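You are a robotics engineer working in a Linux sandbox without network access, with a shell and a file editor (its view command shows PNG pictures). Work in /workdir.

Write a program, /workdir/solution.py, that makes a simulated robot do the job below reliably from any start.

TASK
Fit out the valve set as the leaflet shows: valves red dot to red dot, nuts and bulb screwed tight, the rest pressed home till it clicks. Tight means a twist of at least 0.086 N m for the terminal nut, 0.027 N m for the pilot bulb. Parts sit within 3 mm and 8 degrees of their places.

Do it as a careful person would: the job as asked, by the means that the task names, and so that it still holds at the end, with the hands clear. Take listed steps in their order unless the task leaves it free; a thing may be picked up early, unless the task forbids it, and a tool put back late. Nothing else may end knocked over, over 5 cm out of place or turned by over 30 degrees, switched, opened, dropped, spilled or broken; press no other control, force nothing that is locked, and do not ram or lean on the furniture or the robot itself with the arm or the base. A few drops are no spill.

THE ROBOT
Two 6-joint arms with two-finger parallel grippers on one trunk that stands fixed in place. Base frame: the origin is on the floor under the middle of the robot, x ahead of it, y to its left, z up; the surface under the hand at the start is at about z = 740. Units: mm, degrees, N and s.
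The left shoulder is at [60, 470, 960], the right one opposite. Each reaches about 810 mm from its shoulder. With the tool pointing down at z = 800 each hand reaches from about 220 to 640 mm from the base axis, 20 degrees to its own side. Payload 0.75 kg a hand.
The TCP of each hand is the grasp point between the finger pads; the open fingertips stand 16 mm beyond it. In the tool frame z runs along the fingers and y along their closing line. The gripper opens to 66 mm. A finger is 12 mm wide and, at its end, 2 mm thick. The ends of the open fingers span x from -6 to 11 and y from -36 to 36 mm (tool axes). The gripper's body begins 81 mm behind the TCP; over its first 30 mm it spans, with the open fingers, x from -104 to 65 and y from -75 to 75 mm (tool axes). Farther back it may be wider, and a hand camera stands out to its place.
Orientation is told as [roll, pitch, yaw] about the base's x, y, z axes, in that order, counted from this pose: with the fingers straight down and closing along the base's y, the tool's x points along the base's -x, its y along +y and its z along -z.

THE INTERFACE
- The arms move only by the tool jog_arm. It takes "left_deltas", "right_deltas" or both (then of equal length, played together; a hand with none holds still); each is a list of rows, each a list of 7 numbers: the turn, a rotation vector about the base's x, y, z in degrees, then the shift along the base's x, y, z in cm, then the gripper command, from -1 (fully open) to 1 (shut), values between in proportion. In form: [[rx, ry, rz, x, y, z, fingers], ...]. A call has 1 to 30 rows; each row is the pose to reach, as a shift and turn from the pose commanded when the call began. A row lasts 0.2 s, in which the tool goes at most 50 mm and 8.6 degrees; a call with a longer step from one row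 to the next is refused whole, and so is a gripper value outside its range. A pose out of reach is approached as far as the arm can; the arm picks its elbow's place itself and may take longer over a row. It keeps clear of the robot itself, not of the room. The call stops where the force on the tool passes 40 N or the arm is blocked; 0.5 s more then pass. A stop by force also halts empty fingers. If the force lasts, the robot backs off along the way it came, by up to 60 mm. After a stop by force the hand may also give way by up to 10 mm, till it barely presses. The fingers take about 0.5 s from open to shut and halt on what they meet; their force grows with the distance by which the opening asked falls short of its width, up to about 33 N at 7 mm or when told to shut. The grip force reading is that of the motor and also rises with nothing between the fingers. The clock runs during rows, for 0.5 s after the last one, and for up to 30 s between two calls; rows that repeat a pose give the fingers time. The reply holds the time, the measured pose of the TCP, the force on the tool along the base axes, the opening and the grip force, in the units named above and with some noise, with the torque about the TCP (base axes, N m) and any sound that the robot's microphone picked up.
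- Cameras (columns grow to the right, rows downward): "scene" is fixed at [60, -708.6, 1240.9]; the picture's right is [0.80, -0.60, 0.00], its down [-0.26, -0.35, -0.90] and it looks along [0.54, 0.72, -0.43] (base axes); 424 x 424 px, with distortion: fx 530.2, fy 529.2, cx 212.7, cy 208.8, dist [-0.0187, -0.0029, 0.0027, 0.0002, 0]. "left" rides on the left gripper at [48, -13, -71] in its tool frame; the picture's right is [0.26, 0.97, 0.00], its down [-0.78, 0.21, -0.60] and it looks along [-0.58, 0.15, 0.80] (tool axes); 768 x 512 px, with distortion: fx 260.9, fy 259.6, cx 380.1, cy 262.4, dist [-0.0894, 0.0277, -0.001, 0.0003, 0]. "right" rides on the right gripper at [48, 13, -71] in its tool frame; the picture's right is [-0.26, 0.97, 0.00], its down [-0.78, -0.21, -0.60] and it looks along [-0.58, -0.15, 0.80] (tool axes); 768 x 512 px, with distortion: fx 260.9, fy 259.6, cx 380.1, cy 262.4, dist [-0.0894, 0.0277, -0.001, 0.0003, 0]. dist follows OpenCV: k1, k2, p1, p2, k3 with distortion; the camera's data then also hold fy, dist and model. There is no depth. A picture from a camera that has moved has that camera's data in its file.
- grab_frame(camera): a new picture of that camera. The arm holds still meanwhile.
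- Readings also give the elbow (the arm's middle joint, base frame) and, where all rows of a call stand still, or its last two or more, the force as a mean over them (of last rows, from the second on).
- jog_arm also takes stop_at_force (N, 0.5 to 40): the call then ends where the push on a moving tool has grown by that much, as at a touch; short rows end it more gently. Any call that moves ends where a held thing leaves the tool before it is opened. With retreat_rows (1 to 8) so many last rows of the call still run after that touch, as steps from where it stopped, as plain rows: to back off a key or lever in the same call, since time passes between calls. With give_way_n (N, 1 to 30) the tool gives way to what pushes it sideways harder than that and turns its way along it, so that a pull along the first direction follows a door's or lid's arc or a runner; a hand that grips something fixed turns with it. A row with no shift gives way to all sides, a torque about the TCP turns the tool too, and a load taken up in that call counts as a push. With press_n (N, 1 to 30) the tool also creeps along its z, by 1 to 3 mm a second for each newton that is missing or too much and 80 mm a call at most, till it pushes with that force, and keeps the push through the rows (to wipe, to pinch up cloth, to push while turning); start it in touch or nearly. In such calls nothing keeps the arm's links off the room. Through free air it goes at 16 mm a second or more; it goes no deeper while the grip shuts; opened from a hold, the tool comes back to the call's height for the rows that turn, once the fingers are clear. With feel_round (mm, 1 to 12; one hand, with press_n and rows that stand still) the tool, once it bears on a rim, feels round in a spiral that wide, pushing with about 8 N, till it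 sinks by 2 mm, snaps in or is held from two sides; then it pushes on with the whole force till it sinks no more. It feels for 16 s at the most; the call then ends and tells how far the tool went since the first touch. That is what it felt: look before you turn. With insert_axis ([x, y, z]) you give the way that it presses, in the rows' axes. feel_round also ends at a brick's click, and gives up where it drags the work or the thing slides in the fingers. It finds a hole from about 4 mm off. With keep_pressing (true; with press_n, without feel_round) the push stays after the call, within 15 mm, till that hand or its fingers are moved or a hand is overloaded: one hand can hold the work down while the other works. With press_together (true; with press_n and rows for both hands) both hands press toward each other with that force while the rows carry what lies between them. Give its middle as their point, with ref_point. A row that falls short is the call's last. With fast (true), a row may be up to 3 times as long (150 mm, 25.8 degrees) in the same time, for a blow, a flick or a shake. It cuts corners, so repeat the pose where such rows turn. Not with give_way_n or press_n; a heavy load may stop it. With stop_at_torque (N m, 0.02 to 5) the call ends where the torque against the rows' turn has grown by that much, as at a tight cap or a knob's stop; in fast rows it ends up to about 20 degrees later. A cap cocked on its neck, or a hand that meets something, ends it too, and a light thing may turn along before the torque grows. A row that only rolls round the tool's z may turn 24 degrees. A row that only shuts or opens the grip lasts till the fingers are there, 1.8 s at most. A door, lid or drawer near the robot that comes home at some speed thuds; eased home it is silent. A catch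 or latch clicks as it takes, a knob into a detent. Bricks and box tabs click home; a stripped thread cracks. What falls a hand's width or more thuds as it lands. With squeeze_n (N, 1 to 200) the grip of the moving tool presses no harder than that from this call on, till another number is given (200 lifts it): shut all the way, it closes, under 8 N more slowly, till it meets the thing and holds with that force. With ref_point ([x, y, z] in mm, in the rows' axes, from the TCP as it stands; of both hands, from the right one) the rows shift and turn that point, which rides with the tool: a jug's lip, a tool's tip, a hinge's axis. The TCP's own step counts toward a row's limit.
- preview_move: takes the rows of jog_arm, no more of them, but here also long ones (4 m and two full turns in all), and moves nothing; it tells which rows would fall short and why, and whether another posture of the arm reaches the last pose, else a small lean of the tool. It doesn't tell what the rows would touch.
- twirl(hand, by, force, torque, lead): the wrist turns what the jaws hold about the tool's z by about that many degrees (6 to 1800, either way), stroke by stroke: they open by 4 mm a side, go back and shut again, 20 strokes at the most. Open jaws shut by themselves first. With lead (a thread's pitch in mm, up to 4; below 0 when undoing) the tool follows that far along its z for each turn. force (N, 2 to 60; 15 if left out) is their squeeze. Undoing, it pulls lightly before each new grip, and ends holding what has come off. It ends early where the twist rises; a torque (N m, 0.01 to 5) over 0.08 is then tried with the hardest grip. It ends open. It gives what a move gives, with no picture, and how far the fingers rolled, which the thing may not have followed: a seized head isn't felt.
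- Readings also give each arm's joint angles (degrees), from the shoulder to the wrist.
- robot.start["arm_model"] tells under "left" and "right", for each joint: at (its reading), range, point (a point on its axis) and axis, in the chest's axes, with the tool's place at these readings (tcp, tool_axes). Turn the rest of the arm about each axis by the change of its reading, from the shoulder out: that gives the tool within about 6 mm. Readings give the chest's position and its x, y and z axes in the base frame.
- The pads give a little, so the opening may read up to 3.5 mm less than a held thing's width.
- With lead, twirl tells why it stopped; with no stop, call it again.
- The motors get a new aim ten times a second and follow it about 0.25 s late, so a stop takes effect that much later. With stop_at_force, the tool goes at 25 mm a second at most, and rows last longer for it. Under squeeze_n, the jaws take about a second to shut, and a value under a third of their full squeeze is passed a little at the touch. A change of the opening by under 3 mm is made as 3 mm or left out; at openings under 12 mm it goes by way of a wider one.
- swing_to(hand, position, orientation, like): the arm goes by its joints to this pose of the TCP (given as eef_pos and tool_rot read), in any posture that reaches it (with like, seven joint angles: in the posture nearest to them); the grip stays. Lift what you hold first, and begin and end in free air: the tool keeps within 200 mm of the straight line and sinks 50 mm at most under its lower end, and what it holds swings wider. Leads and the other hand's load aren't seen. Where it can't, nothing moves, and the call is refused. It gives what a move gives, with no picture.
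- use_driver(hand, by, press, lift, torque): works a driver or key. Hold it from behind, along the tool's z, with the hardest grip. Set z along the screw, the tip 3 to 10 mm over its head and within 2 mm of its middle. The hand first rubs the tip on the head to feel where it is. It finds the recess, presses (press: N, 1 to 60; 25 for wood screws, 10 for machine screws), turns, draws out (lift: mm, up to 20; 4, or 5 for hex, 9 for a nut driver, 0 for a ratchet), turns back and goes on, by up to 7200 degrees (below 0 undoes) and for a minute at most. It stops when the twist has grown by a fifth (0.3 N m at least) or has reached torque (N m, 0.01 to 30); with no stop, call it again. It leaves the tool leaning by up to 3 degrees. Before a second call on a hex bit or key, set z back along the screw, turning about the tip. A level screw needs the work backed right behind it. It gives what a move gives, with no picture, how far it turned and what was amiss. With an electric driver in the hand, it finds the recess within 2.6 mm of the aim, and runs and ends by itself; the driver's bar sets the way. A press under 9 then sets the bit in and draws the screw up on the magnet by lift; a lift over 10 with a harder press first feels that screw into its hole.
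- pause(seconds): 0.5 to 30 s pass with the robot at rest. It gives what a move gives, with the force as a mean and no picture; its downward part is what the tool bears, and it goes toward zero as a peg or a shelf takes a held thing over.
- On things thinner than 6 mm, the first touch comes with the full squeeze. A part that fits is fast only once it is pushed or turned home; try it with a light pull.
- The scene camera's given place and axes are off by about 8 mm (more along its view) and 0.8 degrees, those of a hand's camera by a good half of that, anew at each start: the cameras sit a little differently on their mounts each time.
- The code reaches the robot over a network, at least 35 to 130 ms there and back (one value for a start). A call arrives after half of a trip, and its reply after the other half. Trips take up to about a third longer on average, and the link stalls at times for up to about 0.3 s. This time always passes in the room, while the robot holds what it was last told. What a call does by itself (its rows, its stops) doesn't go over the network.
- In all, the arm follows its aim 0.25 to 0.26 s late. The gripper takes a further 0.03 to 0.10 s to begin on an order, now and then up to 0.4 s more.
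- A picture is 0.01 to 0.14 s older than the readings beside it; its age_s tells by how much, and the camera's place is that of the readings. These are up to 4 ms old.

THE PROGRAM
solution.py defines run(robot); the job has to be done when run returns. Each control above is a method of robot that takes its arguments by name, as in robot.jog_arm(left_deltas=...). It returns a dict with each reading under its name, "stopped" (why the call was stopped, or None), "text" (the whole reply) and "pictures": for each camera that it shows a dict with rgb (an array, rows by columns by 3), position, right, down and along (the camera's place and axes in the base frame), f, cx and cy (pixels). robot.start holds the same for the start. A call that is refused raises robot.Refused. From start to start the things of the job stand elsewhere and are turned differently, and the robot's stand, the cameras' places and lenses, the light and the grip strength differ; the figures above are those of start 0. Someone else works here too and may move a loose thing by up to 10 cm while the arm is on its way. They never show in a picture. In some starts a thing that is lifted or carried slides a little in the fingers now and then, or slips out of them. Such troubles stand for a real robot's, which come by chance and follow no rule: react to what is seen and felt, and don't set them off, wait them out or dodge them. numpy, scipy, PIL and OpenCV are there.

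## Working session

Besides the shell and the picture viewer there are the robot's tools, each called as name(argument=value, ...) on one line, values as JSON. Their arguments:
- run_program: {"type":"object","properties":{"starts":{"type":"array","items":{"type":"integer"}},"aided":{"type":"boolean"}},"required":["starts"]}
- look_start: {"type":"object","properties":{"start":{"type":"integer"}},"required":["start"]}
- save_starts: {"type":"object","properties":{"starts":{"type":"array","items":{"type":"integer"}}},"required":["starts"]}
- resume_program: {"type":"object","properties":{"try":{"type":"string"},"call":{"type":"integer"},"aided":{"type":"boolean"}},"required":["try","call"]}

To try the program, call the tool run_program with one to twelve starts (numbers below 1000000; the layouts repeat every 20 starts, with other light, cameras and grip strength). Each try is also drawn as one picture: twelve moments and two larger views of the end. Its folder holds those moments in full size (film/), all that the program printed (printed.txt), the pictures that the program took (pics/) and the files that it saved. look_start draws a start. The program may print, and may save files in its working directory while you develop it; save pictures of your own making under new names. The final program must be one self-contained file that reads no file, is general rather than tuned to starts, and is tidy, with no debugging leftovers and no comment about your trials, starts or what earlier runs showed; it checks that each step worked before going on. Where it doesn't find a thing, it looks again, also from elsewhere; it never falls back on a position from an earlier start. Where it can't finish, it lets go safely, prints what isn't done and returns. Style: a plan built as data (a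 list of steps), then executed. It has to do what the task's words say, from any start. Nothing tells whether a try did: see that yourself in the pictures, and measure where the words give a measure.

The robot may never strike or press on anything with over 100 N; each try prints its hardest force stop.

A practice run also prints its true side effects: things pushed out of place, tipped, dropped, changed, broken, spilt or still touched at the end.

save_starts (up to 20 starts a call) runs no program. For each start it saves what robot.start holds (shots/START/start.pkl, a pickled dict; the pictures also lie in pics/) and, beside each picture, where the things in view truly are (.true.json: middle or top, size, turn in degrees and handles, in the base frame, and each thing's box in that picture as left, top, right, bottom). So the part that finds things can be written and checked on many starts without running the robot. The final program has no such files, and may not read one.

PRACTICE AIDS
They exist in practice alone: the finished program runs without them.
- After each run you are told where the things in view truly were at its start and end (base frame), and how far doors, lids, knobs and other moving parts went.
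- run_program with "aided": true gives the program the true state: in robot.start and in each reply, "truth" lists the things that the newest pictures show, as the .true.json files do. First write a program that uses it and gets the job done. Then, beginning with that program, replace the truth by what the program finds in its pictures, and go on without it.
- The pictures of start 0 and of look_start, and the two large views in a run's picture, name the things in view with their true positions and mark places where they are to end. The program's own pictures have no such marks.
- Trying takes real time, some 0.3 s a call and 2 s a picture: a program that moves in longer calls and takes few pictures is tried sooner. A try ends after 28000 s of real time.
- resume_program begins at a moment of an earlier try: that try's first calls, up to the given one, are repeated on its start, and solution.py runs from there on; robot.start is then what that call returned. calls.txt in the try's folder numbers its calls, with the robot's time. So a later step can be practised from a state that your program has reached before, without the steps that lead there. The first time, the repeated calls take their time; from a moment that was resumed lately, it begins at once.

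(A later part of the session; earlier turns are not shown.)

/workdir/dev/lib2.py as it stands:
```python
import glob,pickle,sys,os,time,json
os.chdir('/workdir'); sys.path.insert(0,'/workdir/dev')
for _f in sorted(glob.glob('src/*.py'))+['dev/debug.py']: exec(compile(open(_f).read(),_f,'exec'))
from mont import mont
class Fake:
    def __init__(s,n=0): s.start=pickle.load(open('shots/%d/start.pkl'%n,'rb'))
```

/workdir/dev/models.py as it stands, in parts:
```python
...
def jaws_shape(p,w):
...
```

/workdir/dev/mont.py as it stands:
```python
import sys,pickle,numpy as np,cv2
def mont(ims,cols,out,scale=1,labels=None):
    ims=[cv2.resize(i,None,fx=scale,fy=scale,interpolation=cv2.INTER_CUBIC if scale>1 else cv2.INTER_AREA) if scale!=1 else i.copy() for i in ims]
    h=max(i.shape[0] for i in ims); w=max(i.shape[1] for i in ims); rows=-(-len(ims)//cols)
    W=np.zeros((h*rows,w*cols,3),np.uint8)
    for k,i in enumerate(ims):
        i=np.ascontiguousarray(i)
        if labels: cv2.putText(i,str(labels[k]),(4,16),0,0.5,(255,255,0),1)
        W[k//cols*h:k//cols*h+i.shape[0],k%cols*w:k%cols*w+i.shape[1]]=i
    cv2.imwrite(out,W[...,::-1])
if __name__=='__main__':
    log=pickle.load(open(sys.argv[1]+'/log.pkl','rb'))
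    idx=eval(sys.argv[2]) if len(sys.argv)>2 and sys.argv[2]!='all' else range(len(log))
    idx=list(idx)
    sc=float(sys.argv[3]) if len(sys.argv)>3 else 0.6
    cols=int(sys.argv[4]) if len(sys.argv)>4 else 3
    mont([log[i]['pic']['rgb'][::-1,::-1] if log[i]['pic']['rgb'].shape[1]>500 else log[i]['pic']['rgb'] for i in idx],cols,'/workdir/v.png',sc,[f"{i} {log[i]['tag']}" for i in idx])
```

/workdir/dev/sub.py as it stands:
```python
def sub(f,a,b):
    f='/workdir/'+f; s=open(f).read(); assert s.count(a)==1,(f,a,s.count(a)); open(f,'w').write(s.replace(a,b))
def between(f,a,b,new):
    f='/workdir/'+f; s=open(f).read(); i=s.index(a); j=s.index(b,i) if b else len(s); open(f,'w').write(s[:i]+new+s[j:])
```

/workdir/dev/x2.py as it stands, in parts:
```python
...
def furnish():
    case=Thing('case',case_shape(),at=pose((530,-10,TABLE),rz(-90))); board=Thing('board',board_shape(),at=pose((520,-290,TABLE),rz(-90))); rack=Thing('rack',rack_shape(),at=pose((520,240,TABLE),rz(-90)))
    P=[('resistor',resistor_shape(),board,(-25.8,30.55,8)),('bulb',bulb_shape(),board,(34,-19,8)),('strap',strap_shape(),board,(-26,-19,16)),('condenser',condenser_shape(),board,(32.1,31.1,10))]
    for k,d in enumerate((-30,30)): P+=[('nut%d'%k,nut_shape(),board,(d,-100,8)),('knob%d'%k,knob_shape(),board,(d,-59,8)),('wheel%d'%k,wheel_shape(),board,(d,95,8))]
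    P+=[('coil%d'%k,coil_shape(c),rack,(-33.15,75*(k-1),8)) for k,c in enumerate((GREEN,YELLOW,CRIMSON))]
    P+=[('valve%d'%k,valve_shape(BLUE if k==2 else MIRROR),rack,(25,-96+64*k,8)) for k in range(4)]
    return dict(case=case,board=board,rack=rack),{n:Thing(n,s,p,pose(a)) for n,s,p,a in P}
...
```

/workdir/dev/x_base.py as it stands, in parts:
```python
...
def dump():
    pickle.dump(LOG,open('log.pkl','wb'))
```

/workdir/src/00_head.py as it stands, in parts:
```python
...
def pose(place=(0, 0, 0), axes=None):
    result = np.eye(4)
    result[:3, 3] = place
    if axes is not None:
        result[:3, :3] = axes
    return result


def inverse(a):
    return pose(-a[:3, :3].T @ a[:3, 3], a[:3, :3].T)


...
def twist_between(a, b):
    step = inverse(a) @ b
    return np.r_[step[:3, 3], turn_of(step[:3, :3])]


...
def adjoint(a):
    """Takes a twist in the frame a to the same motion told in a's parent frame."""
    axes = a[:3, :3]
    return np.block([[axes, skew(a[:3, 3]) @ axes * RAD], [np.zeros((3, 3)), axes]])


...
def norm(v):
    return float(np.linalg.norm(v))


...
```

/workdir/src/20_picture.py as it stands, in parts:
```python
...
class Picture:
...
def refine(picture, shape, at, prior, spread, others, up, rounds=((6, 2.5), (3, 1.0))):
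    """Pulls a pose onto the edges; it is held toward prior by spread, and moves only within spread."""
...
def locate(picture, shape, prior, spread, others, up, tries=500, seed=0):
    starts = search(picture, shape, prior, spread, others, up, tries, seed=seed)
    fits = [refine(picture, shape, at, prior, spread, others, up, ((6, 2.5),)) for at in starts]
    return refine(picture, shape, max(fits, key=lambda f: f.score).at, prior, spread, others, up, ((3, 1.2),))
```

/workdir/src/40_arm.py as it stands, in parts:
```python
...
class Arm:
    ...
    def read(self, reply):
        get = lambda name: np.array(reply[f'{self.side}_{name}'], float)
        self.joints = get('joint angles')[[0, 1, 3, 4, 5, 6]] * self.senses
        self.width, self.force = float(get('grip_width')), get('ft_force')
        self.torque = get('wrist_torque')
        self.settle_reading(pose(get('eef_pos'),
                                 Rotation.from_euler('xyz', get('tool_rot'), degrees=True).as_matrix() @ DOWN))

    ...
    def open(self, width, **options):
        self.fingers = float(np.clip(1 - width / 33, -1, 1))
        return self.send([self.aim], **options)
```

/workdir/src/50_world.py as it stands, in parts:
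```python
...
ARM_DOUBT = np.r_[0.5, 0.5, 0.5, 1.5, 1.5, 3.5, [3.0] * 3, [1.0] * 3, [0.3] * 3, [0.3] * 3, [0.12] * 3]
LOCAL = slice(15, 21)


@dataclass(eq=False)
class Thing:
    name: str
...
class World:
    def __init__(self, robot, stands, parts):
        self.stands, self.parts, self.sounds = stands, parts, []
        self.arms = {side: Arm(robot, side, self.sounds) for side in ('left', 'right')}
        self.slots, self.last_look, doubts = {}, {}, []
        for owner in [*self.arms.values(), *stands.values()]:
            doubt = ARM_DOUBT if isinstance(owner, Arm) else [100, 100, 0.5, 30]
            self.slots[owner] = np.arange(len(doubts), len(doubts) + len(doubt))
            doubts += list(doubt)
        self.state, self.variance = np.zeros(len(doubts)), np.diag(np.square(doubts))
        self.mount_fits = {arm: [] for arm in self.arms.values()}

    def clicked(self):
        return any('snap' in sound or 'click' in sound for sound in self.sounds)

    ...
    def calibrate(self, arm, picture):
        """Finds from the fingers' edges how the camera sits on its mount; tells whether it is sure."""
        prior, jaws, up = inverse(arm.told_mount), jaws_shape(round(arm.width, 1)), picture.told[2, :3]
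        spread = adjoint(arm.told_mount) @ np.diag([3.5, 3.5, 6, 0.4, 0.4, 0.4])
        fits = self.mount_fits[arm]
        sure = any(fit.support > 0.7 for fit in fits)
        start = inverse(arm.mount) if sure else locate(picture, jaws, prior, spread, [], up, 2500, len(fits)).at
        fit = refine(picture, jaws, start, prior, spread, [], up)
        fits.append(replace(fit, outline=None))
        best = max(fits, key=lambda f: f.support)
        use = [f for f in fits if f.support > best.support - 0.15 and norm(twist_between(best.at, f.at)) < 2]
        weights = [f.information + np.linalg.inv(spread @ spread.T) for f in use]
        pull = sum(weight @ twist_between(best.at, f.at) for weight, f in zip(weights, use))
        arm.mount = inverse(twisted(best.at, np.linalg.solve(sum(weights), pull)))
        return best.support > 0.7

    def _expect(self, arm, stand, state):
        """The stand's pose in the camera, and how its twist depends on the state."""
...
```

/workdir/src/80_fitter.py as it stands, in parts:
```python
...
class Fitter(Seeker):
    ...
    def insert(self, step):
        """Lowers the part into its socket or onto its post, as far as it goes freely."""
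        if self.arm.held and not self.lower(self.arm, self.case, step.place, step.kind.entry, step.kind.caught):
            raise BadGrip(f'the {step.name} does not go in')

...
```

```bash
cd /workdir; cat > dev/t41.py <<'E'
exec(open('/workdir/dev/lib2.py').read())
def load(f):
    d=json.load(open(f[:-4]+'.json')); d['rgb']=cv2.imread(f)[...,::-1]; return Picture(d)
GRID=sorted(itertools.product((-10,-5,0,5,10),(-10,-5,0,5,10),range(-21,22,7)),key=lambda g:norm(np.divide(g,(1,1,2))))
def wide(pic,told,jaws):
    prior=inverse(told); up=pic.told[2,:3]
    spread = adjoint(told) @ np.diag([4, 4, 8, 0.4, 0.4, 0.4])
    near = adjoint(told) @ np.diag([2,2,3, 0.3, 0.3, 0.3])
    fits=[]
    for g in GRID:
        at=inverse(told@pose(g))
        at=locate(pic,jaws,at,near,[],up,300).at
        fits.append(refine(pic,jaws,at,prior,spread,[],up))
    return fits
out={}
for n in sorted(int(x) for x in os.listdir('shots')):
    F=Fake(n)
    for side in ('left','right'):
        arm=Arm(F,side,[]); pic=Picture(F.start['pictures'][side]); jaws=jaws_shape(round(arm.width,1)); told=arm.told_mount
        t=time.time(); fits=wide(pic,told,jaws); t=time.time()-t
        best=max(fits,key=lambda f:f.score)
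        hits=[k for k,f in enumerate(fits) if norm(twist_between(best.at,f.at))<1]
        wrong=max([f.support for f in fits if norm(twist_between(best.at,f.at))>1.5])
        spread = adjoint(told) @ np.diag([3.5, 3.5, 6, 0.4, 0.4, 0.4]); up=pic.told[2,:3]
        old=refine(pic,jaws,locate(pic,jaws,inverse(told),spread,[],up,2500,0).at,inverse(told),spread,[],up)
        out[n,side]=(twist_between(told,inverse(best.at)),best.support,wrong,hits)
        print(n,side[0],'sup %.2f wrong %.2f'%(best.support,wrong),twist_between(told,inverse(best.at)),'hits',len(hits),hits[0],'old %.2f %.1f'%(old.support,norm(twist_between(best.at,old.at))),'%.1fs'%t,flush=True)
pickle.dump(out,open('dev/mounts.pkl','wb'))
E
timeout 570 python dev/t41.py > dev/t41.txt; wc -l dev/t41.txt; head -70 dev/t41.txt
```

```text
145 dev/t41.txt
0 l sup 0.82 wrong 0.65 [-0.97 -0.28  4.23  0.43  0.15  0.19] hits 24 0 old 0.82 0.0 3.4s
0 r sup 0.75 wrong 0.75 [ 1.61 -1.04 -4.84 -0.38 -0.18 -0.18] hits 21 0 old 0.75 0.0 4.2s
1 l sup 0.84 wrong 0.66 [ 1.99 -1.6   3.72 -0.09 -0.16 -0.34] hits 23 0 old 0.84 0.0 4.0s
1 r sup 0.83 wrong 0.77 [2.22 5.93 5.86 0.22 0.26 0.54] hits 16 2 old 0.83 0.0 3.9s
2 l sup 0.82 wrong 0.65 [ 5.28 -1.78 -6.58  0.26  0.05 -0.24] hits 24 0 old 0.82 0.0 4.1s
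2 r sup 0.83 wrong 0.79 [ 6.63 -0.53  9.65 -0.03 -0.06 -0.11] hits 19 0 old 0.83 0.0 4.0s
3 l sup 0.76 wrong 0.68 [-2.26  2.84 -4.72  0.1   0.49  0.02] hits 24 0 old 0.76 0.0 4.6s
3 r sup 0.75 wrong 0.72 [ 2.85 -0.24 -2.56  0.37 -0.13  0.51] hits 20 0 old 0.75 0.0 3.8s
4 l sup 0.81 wrong 0.68 [-2.08 -1.84 -1.63  0.46  0.36  0.06] hits 27 0 old 0.81 0.0 3.9s
4 r sup 0.83 wrong 0.65 [-3.79 -3.46 11.78  0.3   0.01  0.07] hits 19 2 old 0.83 0.0 4.6s
5 l sup 0.80 wrong 0.66 [  1.21  -0.98 -10.35   0.11   0.19  -0.16] hits 24 0 old 0.80 0.0 3.9s
5 r sup 0.87 wrong 0.80 [ 0.16 -0.55  3.53 -0.08 -0.26  0.13] hits 19 0 old 0.86 0.0 3.7s
6 l sup 0.88 wrong 0.72 [ 3.83  1.73 -3.98 -0.08  0.16  0.17] hits 29 0 old 0.88 0.0 3.6s
6 r sup 0.81 wrong 0.73 [-0.13  1.31 -0.7  -0.11 -0.17 -0.01] hits 25 0 old 0.81 0.0 3.8s
7 l sup 0.80 wrong 0.65 [ 5.08  0.9   6.47 -0.18  0.48  0.09] hits 18 2 old 0.80 0.0 3.7s
7 r sup 0.83 wrong 0.76 [ 0.07 -5.99 -0.98  0.51  0.31 -0.08] hits 17 2 old 0.83 0.0 3.8s
8 l sup 0.88 wrong 0.74 [-3.63 -0.21  6.94 -0.17  0.23 -0.18] hits 23 0 old 0.88 0.0 3.7s
8 r sup 0.79 wrong 0.75 [ 2.99  0.12  1.7   0.29  0.26 -0.3 ] hits 18 0 old 0.79 0.0 4.0s
9 l sup 0.83 wrong 0.63 [ 4.24  0.76 -4.84 -0.08  0.06 -0.8 ] hits 21 0 old 0.83 0.0 3.8s
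9 r sup 0.76 wrong 0.73 [-1.95  1.78 14.31 -0.12  0.24  0.34] hits 18 2 old 0.48 1.6 3.9s
10 l sup 0.78 wrong 0.64 [ 0.8  -0.02  0.41  0.24  0.23 -0.23] hits 25 0 old 0.78 0.0 3.7s
10 r sup 0.84 wrong 0.81 [ 2.51  2.03 -2.56  0.58 -0.1  -0.06] hits 26 0 old 0.84 0.0 3.8s
11 l sup 0.78 wrong 0.62 [-0.13 -2.1  -6.12  0.02 -0.08 -0.23] hits 24 0 old 0.78 0.0 4.0s
11 r sup 0.80 wrong 0.78 [ 0.52 -3.66 -7.03  0.18 -0.06 -0.28] hits 23 0 old 0.80 0.0 3.8s
12 l sup 0.77 wrong 0.61 [ 1.64  0.89  3.85  0.15 -0.21  0.19] hits 21 0 old 0.77 0.0 4.5s
12 r sup 0.82 wrong 0.78 [ 7.54 -0.47  2.73  0.14 -0.13  0.07] hits 19 0 old 0.81 0.0 4.9s
13 l sup 0.76 wrong 0.62 [ 6.37  4.24  5.7   0.17 -0.16  0.33] hits 21 2 old 0.42 12.4 3.8s
13 r sup 0.67 wrong 0.72 [ 1.9  -2.91 -6.61 -0.04 -0.28  0.06] hits 20 0 old 0.67 0.0 3.9s
14 l sup 0.81 wrong 0.69 [-1.75  2.5  -0.77 -0.2   0.36 -0.1 ] hits 24 0 old 0.81 0.0 4.0s
14 r sup 0.79 wrong 0.75 [ 0.49 -1.59  3.09 -0.11 -0.06 -0.19] hits 26 0 old 0.79 0.0 4.2s
15 l sup 0.80 wrong 0.64 [ 3.78  5.86 -9.46  0.12  0.09 -0.14] hits 28 1 old 0.79 0.0 3.7s
15 r sup 0.81 wrong 0.81 [ 1.59 -1.36  1.47  0.44 -0.16 -0.17] hits 19 0 old 0.81 0.0 3.8s
16 l sup 0.86 wrong 0.71 [-1.33  1.06  1.62 -0.   -0.04 -0.29] hits 21 0 old 0.86 0.0 5.3s
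16 r sup 0.82 wrong 0.74 [ -0.21   1.02 -10.57  -0.19  -0.44   0.05] hits 30 0 old 0.82 0.0 5.1s
17 l sup 0.82 wrong 0.62 [ 0.27  1.94 -1.92  0.08 -0.01 -0.48] hits 24 0 old 0.82 0.0 3.7s
17 r sup 0.83 wrong 0.78 [ 2.95 -1.87 11.06  0.14 -0.36 -0.03] hits 17 0 old 0.83 0.0 3.7s
18 l sup 0.81 wrong 0.65 [0.42 2.96 2.51 0.1  0.25 0.28] hits 24 0 old 0.81 0.0 3.8s
18 r sup 0.80 wrong 0.76 [-1.02 -0.36  0.75  0.05  0.1   0.1 ] hits 25 0 old 0.79 0.0 4.6s
19 l sup 0.83 wrong 0.65 [-3.57  4.07  2.93 -0.17  0.35  0.2 ] hits 24 0 old 0.82 0.0 3.5s
19 r sup 0.84 wrong 0.78 [ 1.18  0.23  1.75 -0.01 -0.31 -0.6 ] hits 24 0 old 0.84 0.0 4.1s
5000 l sup 0.86 wrong 0.72 [-3.61  1.93  7.59  0.45 -0.03  0.11] hits 26 0 old 0.86 0.0 3.7s
5000 r sup 0.78 wrong 0.75 [-4.05  0.92  1.6  -0.11 -0.21  0.04] hits 24 0 old 0.78 0.0 3.6s
5001 l sup 0.85 wrong 0.70 [ 5.13  0.34 -6.78  0.55  0.28  0.16] hits 30 0 old 0.85 0.0 4.5s
5001 r sup 0.76 wrong 0.77 [ 2.56 -1.21  6.3  -0.24  0.01 -0.31] hits 20 0 old 0.76 0.0 4.8s
5002 l sup 0.79 wrong 0.66 [-2.89 -0.29 -0.8  -0.    0.22  0.35] hits 22 0 old 0.79 0.0 4.6s
5002 r sup 0.88 wrong 0.80 [-4.21 -0.27  1.22 -0.19 -0.42 -0.02] hits 21 0 old 0.87 0.0 3.5s
5003 l sup 0.81 wrong 0.66 [-0.19 -1.39 10.54  0.01  0.42  0.13] hits 20 0 old 0.81 0.0 3.5s
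5003 r sup 0.79 wrong 0.80 [ 4.2   1.94 -2.29  0.12  0.37 -0.25] hits 25 0 old 0.79 0.0 4.1s
5004 l sup 0.81 wrong 0.71 [-3.3  -1.77  0.56  0.04  0.24 -0.05] hits 23 0 old 0.81 0.0 3.5s
5004 r sup 0.88 wrong 0.80 [ 1.13 -1.99 -1.26  0.04  0.04  0.44] hits 24 0 old 0.88 0.0 3.4s
5005 l sup 0.84 wrong 0.67 [-0.77 -1.21 -0.92  0.05  0.09 -0.22] hits 26 0 old 0.84 0.0 3.4s
5005 r sup 0.87 wrong 0.79 [ 2.03 -1.77 -3.76 -0.34 -0.08  0.27] hits 25 0 old 0.87 0.0 3.6s
5006 l sup 0.81 wrong 0.66 [ 1.88 -0.73 -4.11  0.04 -0.32 -0.32] hits 23 0 old 0.81 0.0 3.5s
5006 r sup 0.85 wrong 0.79 [ 1.02  2.39 -8.54  0.07 -0.23 -0.13] hits 29 0 old 0.85 0.0 3.4s
5007 l sup 0.84 wrong 0.73 [-3.06 -0.51 -5.53  0.59  0.12  0.08] hits 23 0 old 0.84 0.0 3.6s
5007 r sup 0.84 wrong 0.79 [ 2.59  2.    7.63 -0.09  0.11  0.06] hits 22 0 old 0.84 0.0 3.4s
5008 l sup 0.85 wrong 0.65 [ 1.68  1.39  8.56  0.    0.11 -0.47] hits 23 0 old 0.85 0.0 3.3s
5008 r sup 0.77 wrong 0.76 [ 0.64  1.4   2.94 -0.01 -0.26 -0.07] hits 19 0 old 0.77 0.0 3.4s
5009 l sup 0.78 wrong 0.65 [-2.12 -1.71 -4.07  0.27  0.31  0.12] hits 22 0 old 0.78 0.0 3.4s
5009 r sup 0.80 wrong 0.78 [ 3.96  3.58  1.49  0.51 -0.22 -0.38] hits 22 0 old 0.80 0.0 3.6s
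5010 l sup 0.77 wrong 0.67 [-2.22  0.64 -0.12 -0.14 -0.15  0.25] hits 19 0 old 0.77 0.0 3.4s
5010 r sup 0.79 wrong 0.75 [ 0.46 -1.46 -6.5   0.07 -0.3  -0.28] hits 20 0 old 0.79 0.0 3.4s
5011 l sup 0.80 wrong 0.66 [ 1.98  0.63 -1.72 -0.14 -0.19  0.52] hits 23 0 old 0.80 0.0 3.3s
5011 r sup 0.81 wrong 0.81 [-2.74  1.01  2.55 -0.26 -0.66  0.21] hits 17 0 old 0.81 0.0 3.3s
5012 l sup 0.81 wrong 0.65 [-1.7   2.69  2.06  0.03  0.28  0.34] hits 23 0 old 0.81 0.0 3.3s
5012 r sup 0.81 wrong 0.78 [ 6.42  1.57 -0.09 -0.14  0.2  -0.27] hits 26 0 old 0.81 0.0 3.3s
5013 l sup 0.77 wrong 0.71 [-1.65 -0.09 -1.11 -0.07 -0.4   0.2 ] hits 21 0 old 0.77 0.0 3.4s
5013 r sup 0.71 wrong 0.72 [-1.11  0.13 -6.71 -0.05 -0.22  0.49] hits 24 0 old 0.72 9.1 3.4s
5014 l sup 0.76 wrong 0.63 [-1.81 -4.34  2.14  0.42  0.24 -0.04] hits 23 0 old 0.76 0.0 3.3s
5014 r sup 0.78 wrong 0.77 [ 2.75  1.17 -4.74 -0.24  0.07 -0.14] hits 23 0 old 0.77 0.0 3.4s
```

```bash
cd /workdir; python - <<'E'
import re,numpy as np
rows=[]
for l in open('dev/t41.txt'):
    m=re.match(r'(\d+) (.) sup (\S+) wrong (\S+) \[(.*)\] hits (\d+) (\d+) old (\S+) (\S+)',l)
    if m:
        rows.append([float(x) for x in (m[3],m[4],*m[5].split(),m[6],m[7],m[8],m[9])])
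        if rows[-1][-1]>0.3 or rows[-1][0]<0.74 or rows[-1][-3]>6: print(l,end='')
r=np.array(rows); print(len(r),'std',r[:,2:8].std(0).round(2),'mean',r[:,2:8].mean(0).round(2),'max',abs(r[:,2:8]).max(0), 'minhits',r[:,8].min(),'first hit max',r[:,9].max())
E
```

```text
9 r sup 0.76 wrong 0.73 [-1.95  1.78 14.31 -0.12  0.24  0.34] hits 18 2 old 0.48 1.6 3.9s
13 l sup 0.76 wrong 0.62 [ 6.37  4.24  5.7   0.17 -0.16  0.33] hits 21 2 old 0.42 12.4 3.8s
13 r sup 0.67 wrong 0.72 [ 1.9  -2.91 -6.61 -0.04 -0.28  0.06] hits 20 0 old 0.67 0.0 3.9s
5013 r sup 0.71 wrong 0.72 [-1.11  0.13 -6.71 -0.05 -0.22  0.49] hits 24 0 old 0.72 9.1 3.4s
5015 l sup 0.73 wrong 0.61 [-0.19  2.48  1.73  0.48  0.89 -0.02] hits 23 0 old 0.73 0.0 3.5s
5024 r sup 0.85 wrong 0.79 [ 2.82  5.9  10.4  -0.2   0.1  -0.31] hits 17 5 old 0.71 3.4 3.5s
5034 r sup 0.84 wrong 0.77 [-4.41  4.   12.13  0.01 -0.26 -0.01] hits 24 2 old 0.48 1.5 3.9s
5035 r sup 0.73 wrong 0.70 [-3.17 -4.69 -3.63  0.08 -0.26  0.14] hits 21 0 old 0.73 0.1 5.1s
145 std [2.78 2.47 5.34 0.28 0.26 0.25] mean [0.33 0.15 0.46 0.07 0.05 0.  ] max [ 7.54  6.03 14.31  0.81  0.89  0.8 ] minhits 16.0 first hit max 5.0
```

```bash
cd /workdir; for r in runs/02[0-9]_*; do if [ -f $r/printed.txt ]; then n=$(grep -v -E "^cpu|All parts|at call" $r/printed.txt | sort | uniq -c | sed 's/  */ /g' | tr '\n' ';' | cut -c1-230); [ -n "$n" ] && echo "$(basename $r): $n"; fi; done; ls runs | wc -l; grep -l "left the fingers" runs/*/printed.txt
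```

```text
020_start304:  1 blue valve True off 0.7 tilt 1 yaw 0 pics 2 cpu 5; 1 condenser True off 6.0 tilt 13 yaw 178 pics 2 cpu 5; 1 copper strap True off 0.9 tilt 2 yaw -180 pics 2 cpu 3; 1 green coil True off 5.3 tilt 2 yaw 180 pics 2 cpu 6; 1 left k
020_start308:  1 blue valve True off 0.3 tilt 0 yaw -1 pics 2 cpu 4; 1 condenser True off 1.2 tilt 2 yaw 180 pics 2 cpu 7; 1 copper strap True off 0.4 tilt 2 yaw -179 pics 2 cpu 3; 1 green coil True off 1.7 tilt 1 yaw 179 pics 2 cpu 6; 1 left k
020_start318:  1 blue valve True off 1.0 tilt 1 yaw -1 pics 2 cpu 6; 1 condenser True off 10.7 tilt 97 yaw -1 pics 2 cpu 5; 1 copper strap True off 1.2 tilt 3 yaw 179 pics 2 cpu 3; 1 green coil True off 1.6 tilt 1 yaw 180 pics 2 cpu 7; 1 left k
020_start319:  1 blue valve True off 0.7 tilt 0 yaw -1 pics 2 cpu 6; 1 condenser True off 1.7 tilt 3 yaw -180 pics 2 cpu 5; 1 copper strap True off 0.6 tilt 2 yaw 179 pics 2 cpu 3; 1 green coil True off 0.7 tilt 0 yaw 179 pics 2 cpu 7; 1 left k
021_start304:  1 FAILED pilot bulb the pilot bulb was not found; 1 blue valve: dropped on purpose; 1 condenser: dropped on purpose; 1 copper strap: dropped on purpose; 1 green coil: dropped on purpose; 1 left knob: dropped on purpose; 1 left nu
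021_start311:  1 blue valve: dropped on purpose; 1 condenser: dropped on purpose; 1 copper strap: dropped on purpose; 1 green coil: dropped on purpose; 1 left knob: dropped on purpose; 1 left nut: dropped on purpose; 1 left wheel: dropped on pu
021_start318:  1 blue valve: dropped on purpose; 1 condenser: dropped on purpose; 1 copper strap: dropped on purpose; 1 green coil: dropped on purpose; 1 left knob: dropped on purpose; 1 left knob: the fingers did not close on the left knob; 1 
021_start319:  1 FAILED resistor the resistor is out of reach; 1 blue valve: dropped on purpose; 1 condenser: dropped on purpose; 1 copper strap: dropped on purpose; 1 green coil: dropped on purpose; 1 left knob: dropped on purpose; 1 left nut:
022_start304:  1 moved left wheel to [ 600. -175. 740.] by 98; 1 moved right knob to [ 549. -404. 740.] by 74; 1 moved right nut to [ 401. -324. 740.] by 92; 1 left knob: dropped on purpose; 1 left wheel: the left wheel is not where it was; 1 p
022_start311:  1 moved left wheel to [ 613. -226. 740.] by 72; 1 moved right knob to [ 371. -415. 740.] by 100; 1 moved right nut to [ 259. -324. 740.] by 96; 1 left knob: dropped on purpose; 1 left wheel: the left wheel is not where it was; 1 
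022_start318:  1 moved left wheel to [ 648. -159. 740.] by 77; 1 moved right knob to [ 480. -401. 740.] by 92; 1 FAILED right nut the left nut is not where it was; 1 left knob: dropped on purpose; 1 left wheel: the left wheel is not where it wa
022_start319:  1 moved left wheel to [ 660. -231. 740.] by 79; 1 moved right knob to [ 473. -380. 740.] by 76; 1 moved right nut to [ 331. -351. 740.] by 83; 1 left knob: dropped on purpose; 1 left wheel: the left wheel is not where it was; 1 p
023_start400:  1 left knob: the right knob is not where it was;
023_start409:  1 first valve: the first valve does not click home; 1 first valve: the first valve does not go in; 1 first valve: the first valve does not stand as it did; 2 first valve: the first valve is not in its socket;
024_start504:  1 copper strap: the left knob is not where it was; 1 green coil: the green coil has left the fingers;
024_start505:  1 left knob: the left knob is not where it was;
024_start509:  1 green coil: the green coil has left the fingers;
024_start512:  1 left wheel: the left wheel is not where it was;
028_start600:  1 left nut: the left nut is not where it was;
028_start603:  1 left knob: the left knob is not where it was;
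028_start608:  1 right nut: the right nut is not where it was;
029_start707:  1 Not done: resistor, pilot bulb, copper strap, left nut, right nut, left knob, right knob, left wheel, right wheel, condenser, green coil, yellow coil, red coil, third valve, second valve, blue valve, first valve.; 1 Stopped: th
029_start713:  1 left knob: the left knob is not where it was; 1 second valve: the second valve is not seen in its place;
029_start717:  1 left nut: the left nut is not where it was;
029_start722:  1 Not done: pilot bulb, copper strap, left nut, right nut, left knob, right knob, left wheel, right wheel, condenser, green coil, yellow coil, red coil, third valve, second valve, blue valve, first valve.; 1 Stopped: the pilot bu
138
runs/014_start23/printed.txt
runs/015_start37/printed.txt
runs/017_start313/printed.txt
runs/018_start312/printed.txt
runs/024_start504/printed.txt
runs/024_start509/printed.txt
```

```bash
cd /workdir; cp -r src dev/src_ctx11a
python - <<'E'
import sys; sys.path.insert(0,'/workdir/dev')
from sub import *
sub('src/50_world.py','''        spread = adjoint(arm.told_mount) @ np.diag([3.5, 3.5, 6, 0.4, 0.4, 0.4])
        fits = self.mount_fits[arm]
        sure = any(fit.support > 0.7 for fit in fits)
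        start = inverse(arm.mount) if sure else locate(picture, jaws, prior, spread, [], up, 2500, len(fits)).at
        fit = refine(picture, jaws, start, prior, spread, [], up)
        fits.append(replace(fit, outline=None))
        best = max(fits, key=lambda f: f.support)
        use = [f for f in fits if f.support > best.support - 0.15 and norm(twist_between(best.at, f.at)) < 2]
''','''        spread, near = (adjoint(arm.told_mount) @ np.diag(doubts) for doubts in MOUNT_DOUBTS)
        starts = [locate(picture, jaws, pose(shift) @ prior, near, [], up, 300).at for shift in MOUNT_SHIFTS]
        fit = max((refine(picture, jaws, start, prior, spread, [], up) for start in starts), key=lambda f: f.score)
        fits = self.mount_fits[arm]
        fits.append(replace(fit, outline=None))
        best = max(fits, key=lambda f: f.score)
        use = [f for f in fits if f.score > 0.7 * best.score and norm(twist_between(best.at, f.at)) < 1.5]
        note('mount', arm.side, fit, 'score', fit.score, twist_between(arm.told_mount, inverse(fit.at)), len(use))
''')
sub('src/50_world.py','''        return best.support > 0.7

''','''        return best.support > 0.65 and len(use) > 1

''')
sub('src/50_world.py','''LOCAL = slice(15, 21)
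''','''LOCAL = slice(15, 21)
# How far a hand camera may sit from its told place, in its own axes: in all, and from the nearest of the shifts.
MOUNT_DOUBTS = ((3.5, 3.5, 7, 0.4, 0.4, 0.4), (2, 2, 3, 0.3, 0.3, 0.3))
MOUNT_SHIFTS = list(itertools.product((-6, 0, 6), (-6, 0, 6), range(-21, 22, 7)))
''')
sub('src/50_world.py','''        self.mount_fits = {arm: [] for arm in self.arms.values()}
''','''        self.mount_fits = {arm: [] for arm in self.arms.values()}
        for side, arm in self.arms.items():
            self.calibrate(arm, Picture(robot.start['pictures'][side]))
''')
E
cat > dev/t42.py <<'E'
exec(open('/workdir/dev/lib2.py').read())
def load(f):
    d=json.load(open(f[:-4]+'.json')); d['rgb']=cv2.imread(f)[...,::-1]; return Picture(d)
run='runs/030_start707'
snap=pickle.load(open(run+'/step_resistor.pkl','rb'))
_note=note; note=lambda *a:None
W=furnish(Fake(0)); note=_note
for side in ('left','right'):
    arm=W.arms[side]; arm.told_mount=arm.mount=snap['arms'][side]['told_mount']; W.mount_fits[arm]=[]
    for f in sorted(glob.glob(run+'/pics/0[0-3][0-9]_%s.png'%side)):
        t=time.time(); print(W.calibrate(arm,load(f)),twist_between(arm.told_mount,arm.mount),'%.1f'%(time.time()-t))
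note=lambda *a:None
old=pickle.load(open('dev/mounts.pkl','rb')) if os.path.exists('dev/mounts.pkl') else {}
import re
for l in open('dev/t41.txt'):
    m=re.match(r'(\d+) (.) sup (\S+) wrong (\S+) \[(.*)\]',l)
    if m: old[int(m[1]),m[2]]=np.array(m[5].split(),float)
worst=0
for n in sorted(int(x) for x in os.listdir('shots')):
    W=furnish(Fake(n))
    for side,arm in W.arms.items():
        t=twist_between(arm.told_mount,arm.mount)
        if (n,side[0]) in old:
            e=norm(t-old[n,side[0]]); worst=max(worst,e)
            if e>0.3: print(n,side,e,t)
        else: print(n,side,t,W.mount_fits[arm][0].support)
print('worst',worst)
E
timeout 560 python dev/t42.py
```

```text
  [0] mount left sup 0.85 n 269 score 50.47 [-1.87 -1.5   8.44  0.1   0.29  0.18] 1
False [-1.87 -1.5   8.44  0.1   0.29  0.18] 2.0
  [0] mount left sup 0.78 n 268 score 45.38 [-1.87 -1.47  8.37  0.1   0.29  0.17] 2
True [-1.87 -1.49  8.4   0.1   0.29  0.18] 2.0
  [0] mount left sup 0.79 n 268 score 46.53 [-1.8  -1.43  8.31  0.13  0.24  0.16] 3
True [-1.84 -1.47  8.37  0.11  0.27  0.17] 2.0
  [0] mount left sup 0.80 n 268 score 46.36 [-1.87 -1.44  8.35  0.13  0.29  0.17] 4
True [-1.85 -1.46  8.37  0.12  0.28  0.17] 2.1
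  [0] mount left sup 0.77 n 268 score 44.80 [-1.77 -1.49  8.3   0.07  0.24  0.16] 5
True [-1.84 -1.47  8.35  0.11  0.27  0.17] 2.0
  [0] mount left sup 0.84 n 268 score 49.70 [-1.86 -1.47  8.38  0.12  0.28  0.17] 6
True [-1.84 -1.47  8.36  0.11  0.27  0.17] 2.0
  [0] mount right sup 0.80 n 278 score 46.33 [ 3.89  5.04 16.02 -0.21 -0.12 -0.08] 1
False [ 3.89  5.04 16.02 -0.21 -0.12 -0.08] 2.0
  [0] mount right sup 0.78 n 278 score 44.89 [ 3.89  5.08 15.97 -0.19 -0.14 -0.07] 2
True [ 3.9   5.06 16.   -0.2  -0.14 -0.07] 1.9
  [0] mount right sup 0.79 n 278 score 46.06 [ 3.83  5.08 15.95 -0.2  -0.08 -0.07] 3
True [ 3.87  5.07 15.98 -0.2  -0.12 -0.07] 1.4
  [0] mount right sup 0.83 n 277 score 49.16 [ 3.87  5.05 16.03 -0.21 -0.12 -0.09] 4
True [ 3.88  5.07 16.   -0.2  -0.12 -0.08] 1.3
  [0] mount right sup 0.81 n 277 score 46.79 [ 3.93  5.03 16.07 -0.21 -0.17 -0.1 ] 5
True [ 3.89  5.06 16.01 -0.2  -0.13 -0.08] 1.3
  [0] mount right sup 0.79 n 277 score 45.83 [ 3.84  5.05 16.04 -0.21 -0.11 -0.1 ] 6
True [ 3.88  5.05 16.02 -0.2  -0.13 -0.09] 1.7
  [0] mount right sup 0.83 n 274 score 48.51 [ 3.89  5.07 16.   -0.2  -0.14 -0.1 ] 7
True [ 3.88  5.05 16.02 -0.2  -0.13 -0.09] 1.6
  [0] mount right sup 0.83 n 278 score 49.14 [ 3.82  5.09 15.99 -0.19 -0.09 -0.09] 8
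True [ 3.87  5.06 16.01 -0.2  -0.13 -0.09] 1.5
  [0] mount right sup 0.89 n 277 score 53.39 [ 3.9   5.08 16.   -0.18 -0.15 -0.11] 9
True [ 3.88  5.06 16.01 -0.2  -0.13 -0.09] 2.0
5052 right [-0.38 -0.55  4.5   0.58 -0.08  0.13] 0.8353705728491246
5053 left [-2.25  3.59 -2.61  0.26  0.35  0.33] 0.8127872648576644
5053 right [ 3.62  2.03  4.8  -0.38  0.17 -0.3 ] 0.8192317114117184
5054 left [ 0.22 -3.75 -4.42 -0.17  0.13 -0.  ] 0.7954679641967217
5054 right [-1.94 -2.71 -4.97  0.4  -0.22  0.25] 0.7645475122051716
5055 left [ 4.38  0.61  9.95 -0.21 -0.31  0.1 ] 0.8277622689462063
5055 right [-2.51  4.92  0.97 -0.15  0.38  0.29] 0.8254555441875773
5056 left [-2.31 -0.2  -4.85  0.1   0.58  0.32] 0.8296645542861839
5056 right [ 1.51 -0.1  -2.14 -0.12 -0.06  0.  ] 0.8353800764965208
5057 left [  1.44  -3.21 -10.36  -0.1    0.04  -0.31] 0.7323520690433932
5057 right [ 0.42  0.77  4.82  0.18 -0.41 -0.09] 0.8731991950041241
5058 left [-1.51  4.67 -0.63  0.12  0.35 -0.42] 0.8387367265361511
5058 right [ 2.18  3.3  -0.1   0.07 -0.63 -0.29] 0.876301450861479
5059 left [ 2.29 -2.91 -3.94 -0.24  0.17  0.17] 0.8002765097645183
5059 right [ 3.72  3.17 -8.4   0.16 -0.18 -0.36] 0.7831425004267938
worst 0.21971949482986963
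```

```bash
cd /workdir; grep -n -A70 "===== pilot bulb" runs/030_start722/log.txt | grep -E "part|held|grab|=====|grasp|closed|FOOT|SEATED" | cut -c1-200 | head -40; ls runs/030_start722/ov runs/03[1-3]_start722/pics; cat dev/ov.py
```

```text
121:  [61] ===== pilot bulb
123-  [61] grasp right 0.16 -0.00 90
127-  [64] part pilot bulb sup 0.78 n 29 score 13.05 [-0.05  0.02 -0.05  0.02 -0.01 -0.  ]
131-  [66] part pilot bulb sup 0.64 n 33 score 11.52 [-0.07 -0.04  0.    0.   -0.   -0.  ]
137-  [69] closed 14.90
141-  [71] part pilot bulb sup 0.51 n 34 score 3.50 [-5.45  1.02 -9.73 -1.74  2.8   0.04]
142-  [71] held 1 depth 2.20 change [-3.45 -1.33  7.8  -1.74 -2.8  -0.03]
147-  [74] part pilot bulb sup 0.65 n 39 score 13.08 [ 3.37 -1.19  8.71  1.21  0.27  0.16]
148-  [74] held 0 depth -2.20 change [ 1.79  0.98 -4.72  1.22 -0.28 -0.09]
152-  [76] part pilot bulb sup 0.71 n 38 score 18.81 [ 1.32  0.19  1.62  1.23 -2.   -0.01]
153-  [76] held 0 depth -2.20 change [ 0.64  0.26 -1.61  1.24  2.    0.06]
156-  [77] FOOT 15.30 [ 1.42  0.26 16.29] probe [0. 0.] drift [0. 0. 0.]
159-  [78] FOOT 11.80 [ 0.51  0.04 12.28] probe [0. 0.] drift [0.85 0.16 0.  ]
162-  [79] FOOT 8.30 [ 0.42 -0.08  9.19] probe [0. 0.] drift [1.16 0.19 0.  ]
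165-  [80] FOOT 4.80 [-0.09  0.44  5.9 ] probe [0. 0.] drift [1.16 0.19 0.  ]
168-  [81] FOOT 1.30 [0.25 0.77 2.6 ] probe [0. 0.] drift [1.16 0.19 0.  ]
171-  [82] FOOT -1.50 [0.27 1.02 2.  ] probe [0. 0.] drift [1.16 0.19 0.  ]
188-  [93] part pilot bulb sup 0.61 n 36 score 14.50 [-0.17 -0.03  1.56 -0.2  -0.27  0.  ]
189-  [93] SEATED [-0.17 -0.03  3.   -0.2  -0.27  0.  ]
runs/030_start722/ov:
0002.jpg
0004.jpg
0006.jpg
0009.jpg
0011.jpg
0014.jpg
0016.jpg
0020.jpg
0022.jpg
0026.jpg
0029.jpg
0031.jpg
0043.jpg
0049.jpg
0061.jpg
0064.jpg
0066.jpg
0071.jpg
0074.jpg
0076.jpg
0093.jpg
0102.jpg
0111.jpg
0116.jpg
0121.jpg
0126.jpg
0132.jpg

runs/031_start722/pics:
097_right.json
097_right.png
098_scene.json
098_scene.png

runs/032_start722/pics:
080_right.json
080_right.png
081_scene.json
081_scene.png

runs/033_start722/pics:
071_right.json
071_right.png
072_scene.json
072_scene.png
import sys,cv2,numpy as np,glob,os
# ov.py run tag... [crop=x,y,w,h] [cols=n] [raw] ; crops in 768x512 px of the flipped picture
run=sys.argv[1]; tags=[a for a in sys.argv[2:] if '=' not in a]; o=dict(a.split('=') for a in sys.argv[2:] if '=' in a)
x,y,w,h=map(int,o.get('crop','234,130,300,300').split(',')); cols=int(o.get('cols',3)); sc=float(o.get('s',1.6)); ims=[]
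calls=[l.split() for l in open('/workdir/runs/%s/calls.txt'%run) if l[0].isdigit()]
for t in tags:
    if t.endswith('r'):
        k=sum(1 for c in calls if c[-1]=='grab_frame' and int(c[0])<=int(t[:-1])); f=sorted((g for g in glob.glob('/workdir/runs/%s/pics/*.png'%run) if not os.path.basename(g).startswith('000')),key=lambda g:int(os.path.basename(g).split('_')[0]))[k-1]
        im=cv2.imread(f)[::-1,::-1]; im=(((im/255.)**.7)*255).astype('u1')[y:y+h,x:x+w]
    else: im=cv2.imread('/workdir/runs/%s/ov/%04d.jpg'%(run,int(t)))[2*y:2*(y+h),2*x:2*(x+w)]
    im=cv2.resize(im,(int(w*sc),int(h*sc)),interpolation=cv2.INTER_CUBIC if sc>=2 or t.endswith('r') else cv2.INTER_AREA); cv2.putText(im,t,(3,14),0,.5,(0,255,255)); ims.append(im)
while len(ims)%cols: ims.append(ims[0]*0)
cv2.imwrite('/workdir/v.png',np.vstack([np.hstack(ims[k:k+cols]) for k in range(0,len(ims),cols)]))
```

```bash
cd /workdir; python dev/ov.py 030_start722 66 71 74 66r 71r 74r crop=300,180,200,200 s=2.4 cols=3
```

```text
(no output)
```

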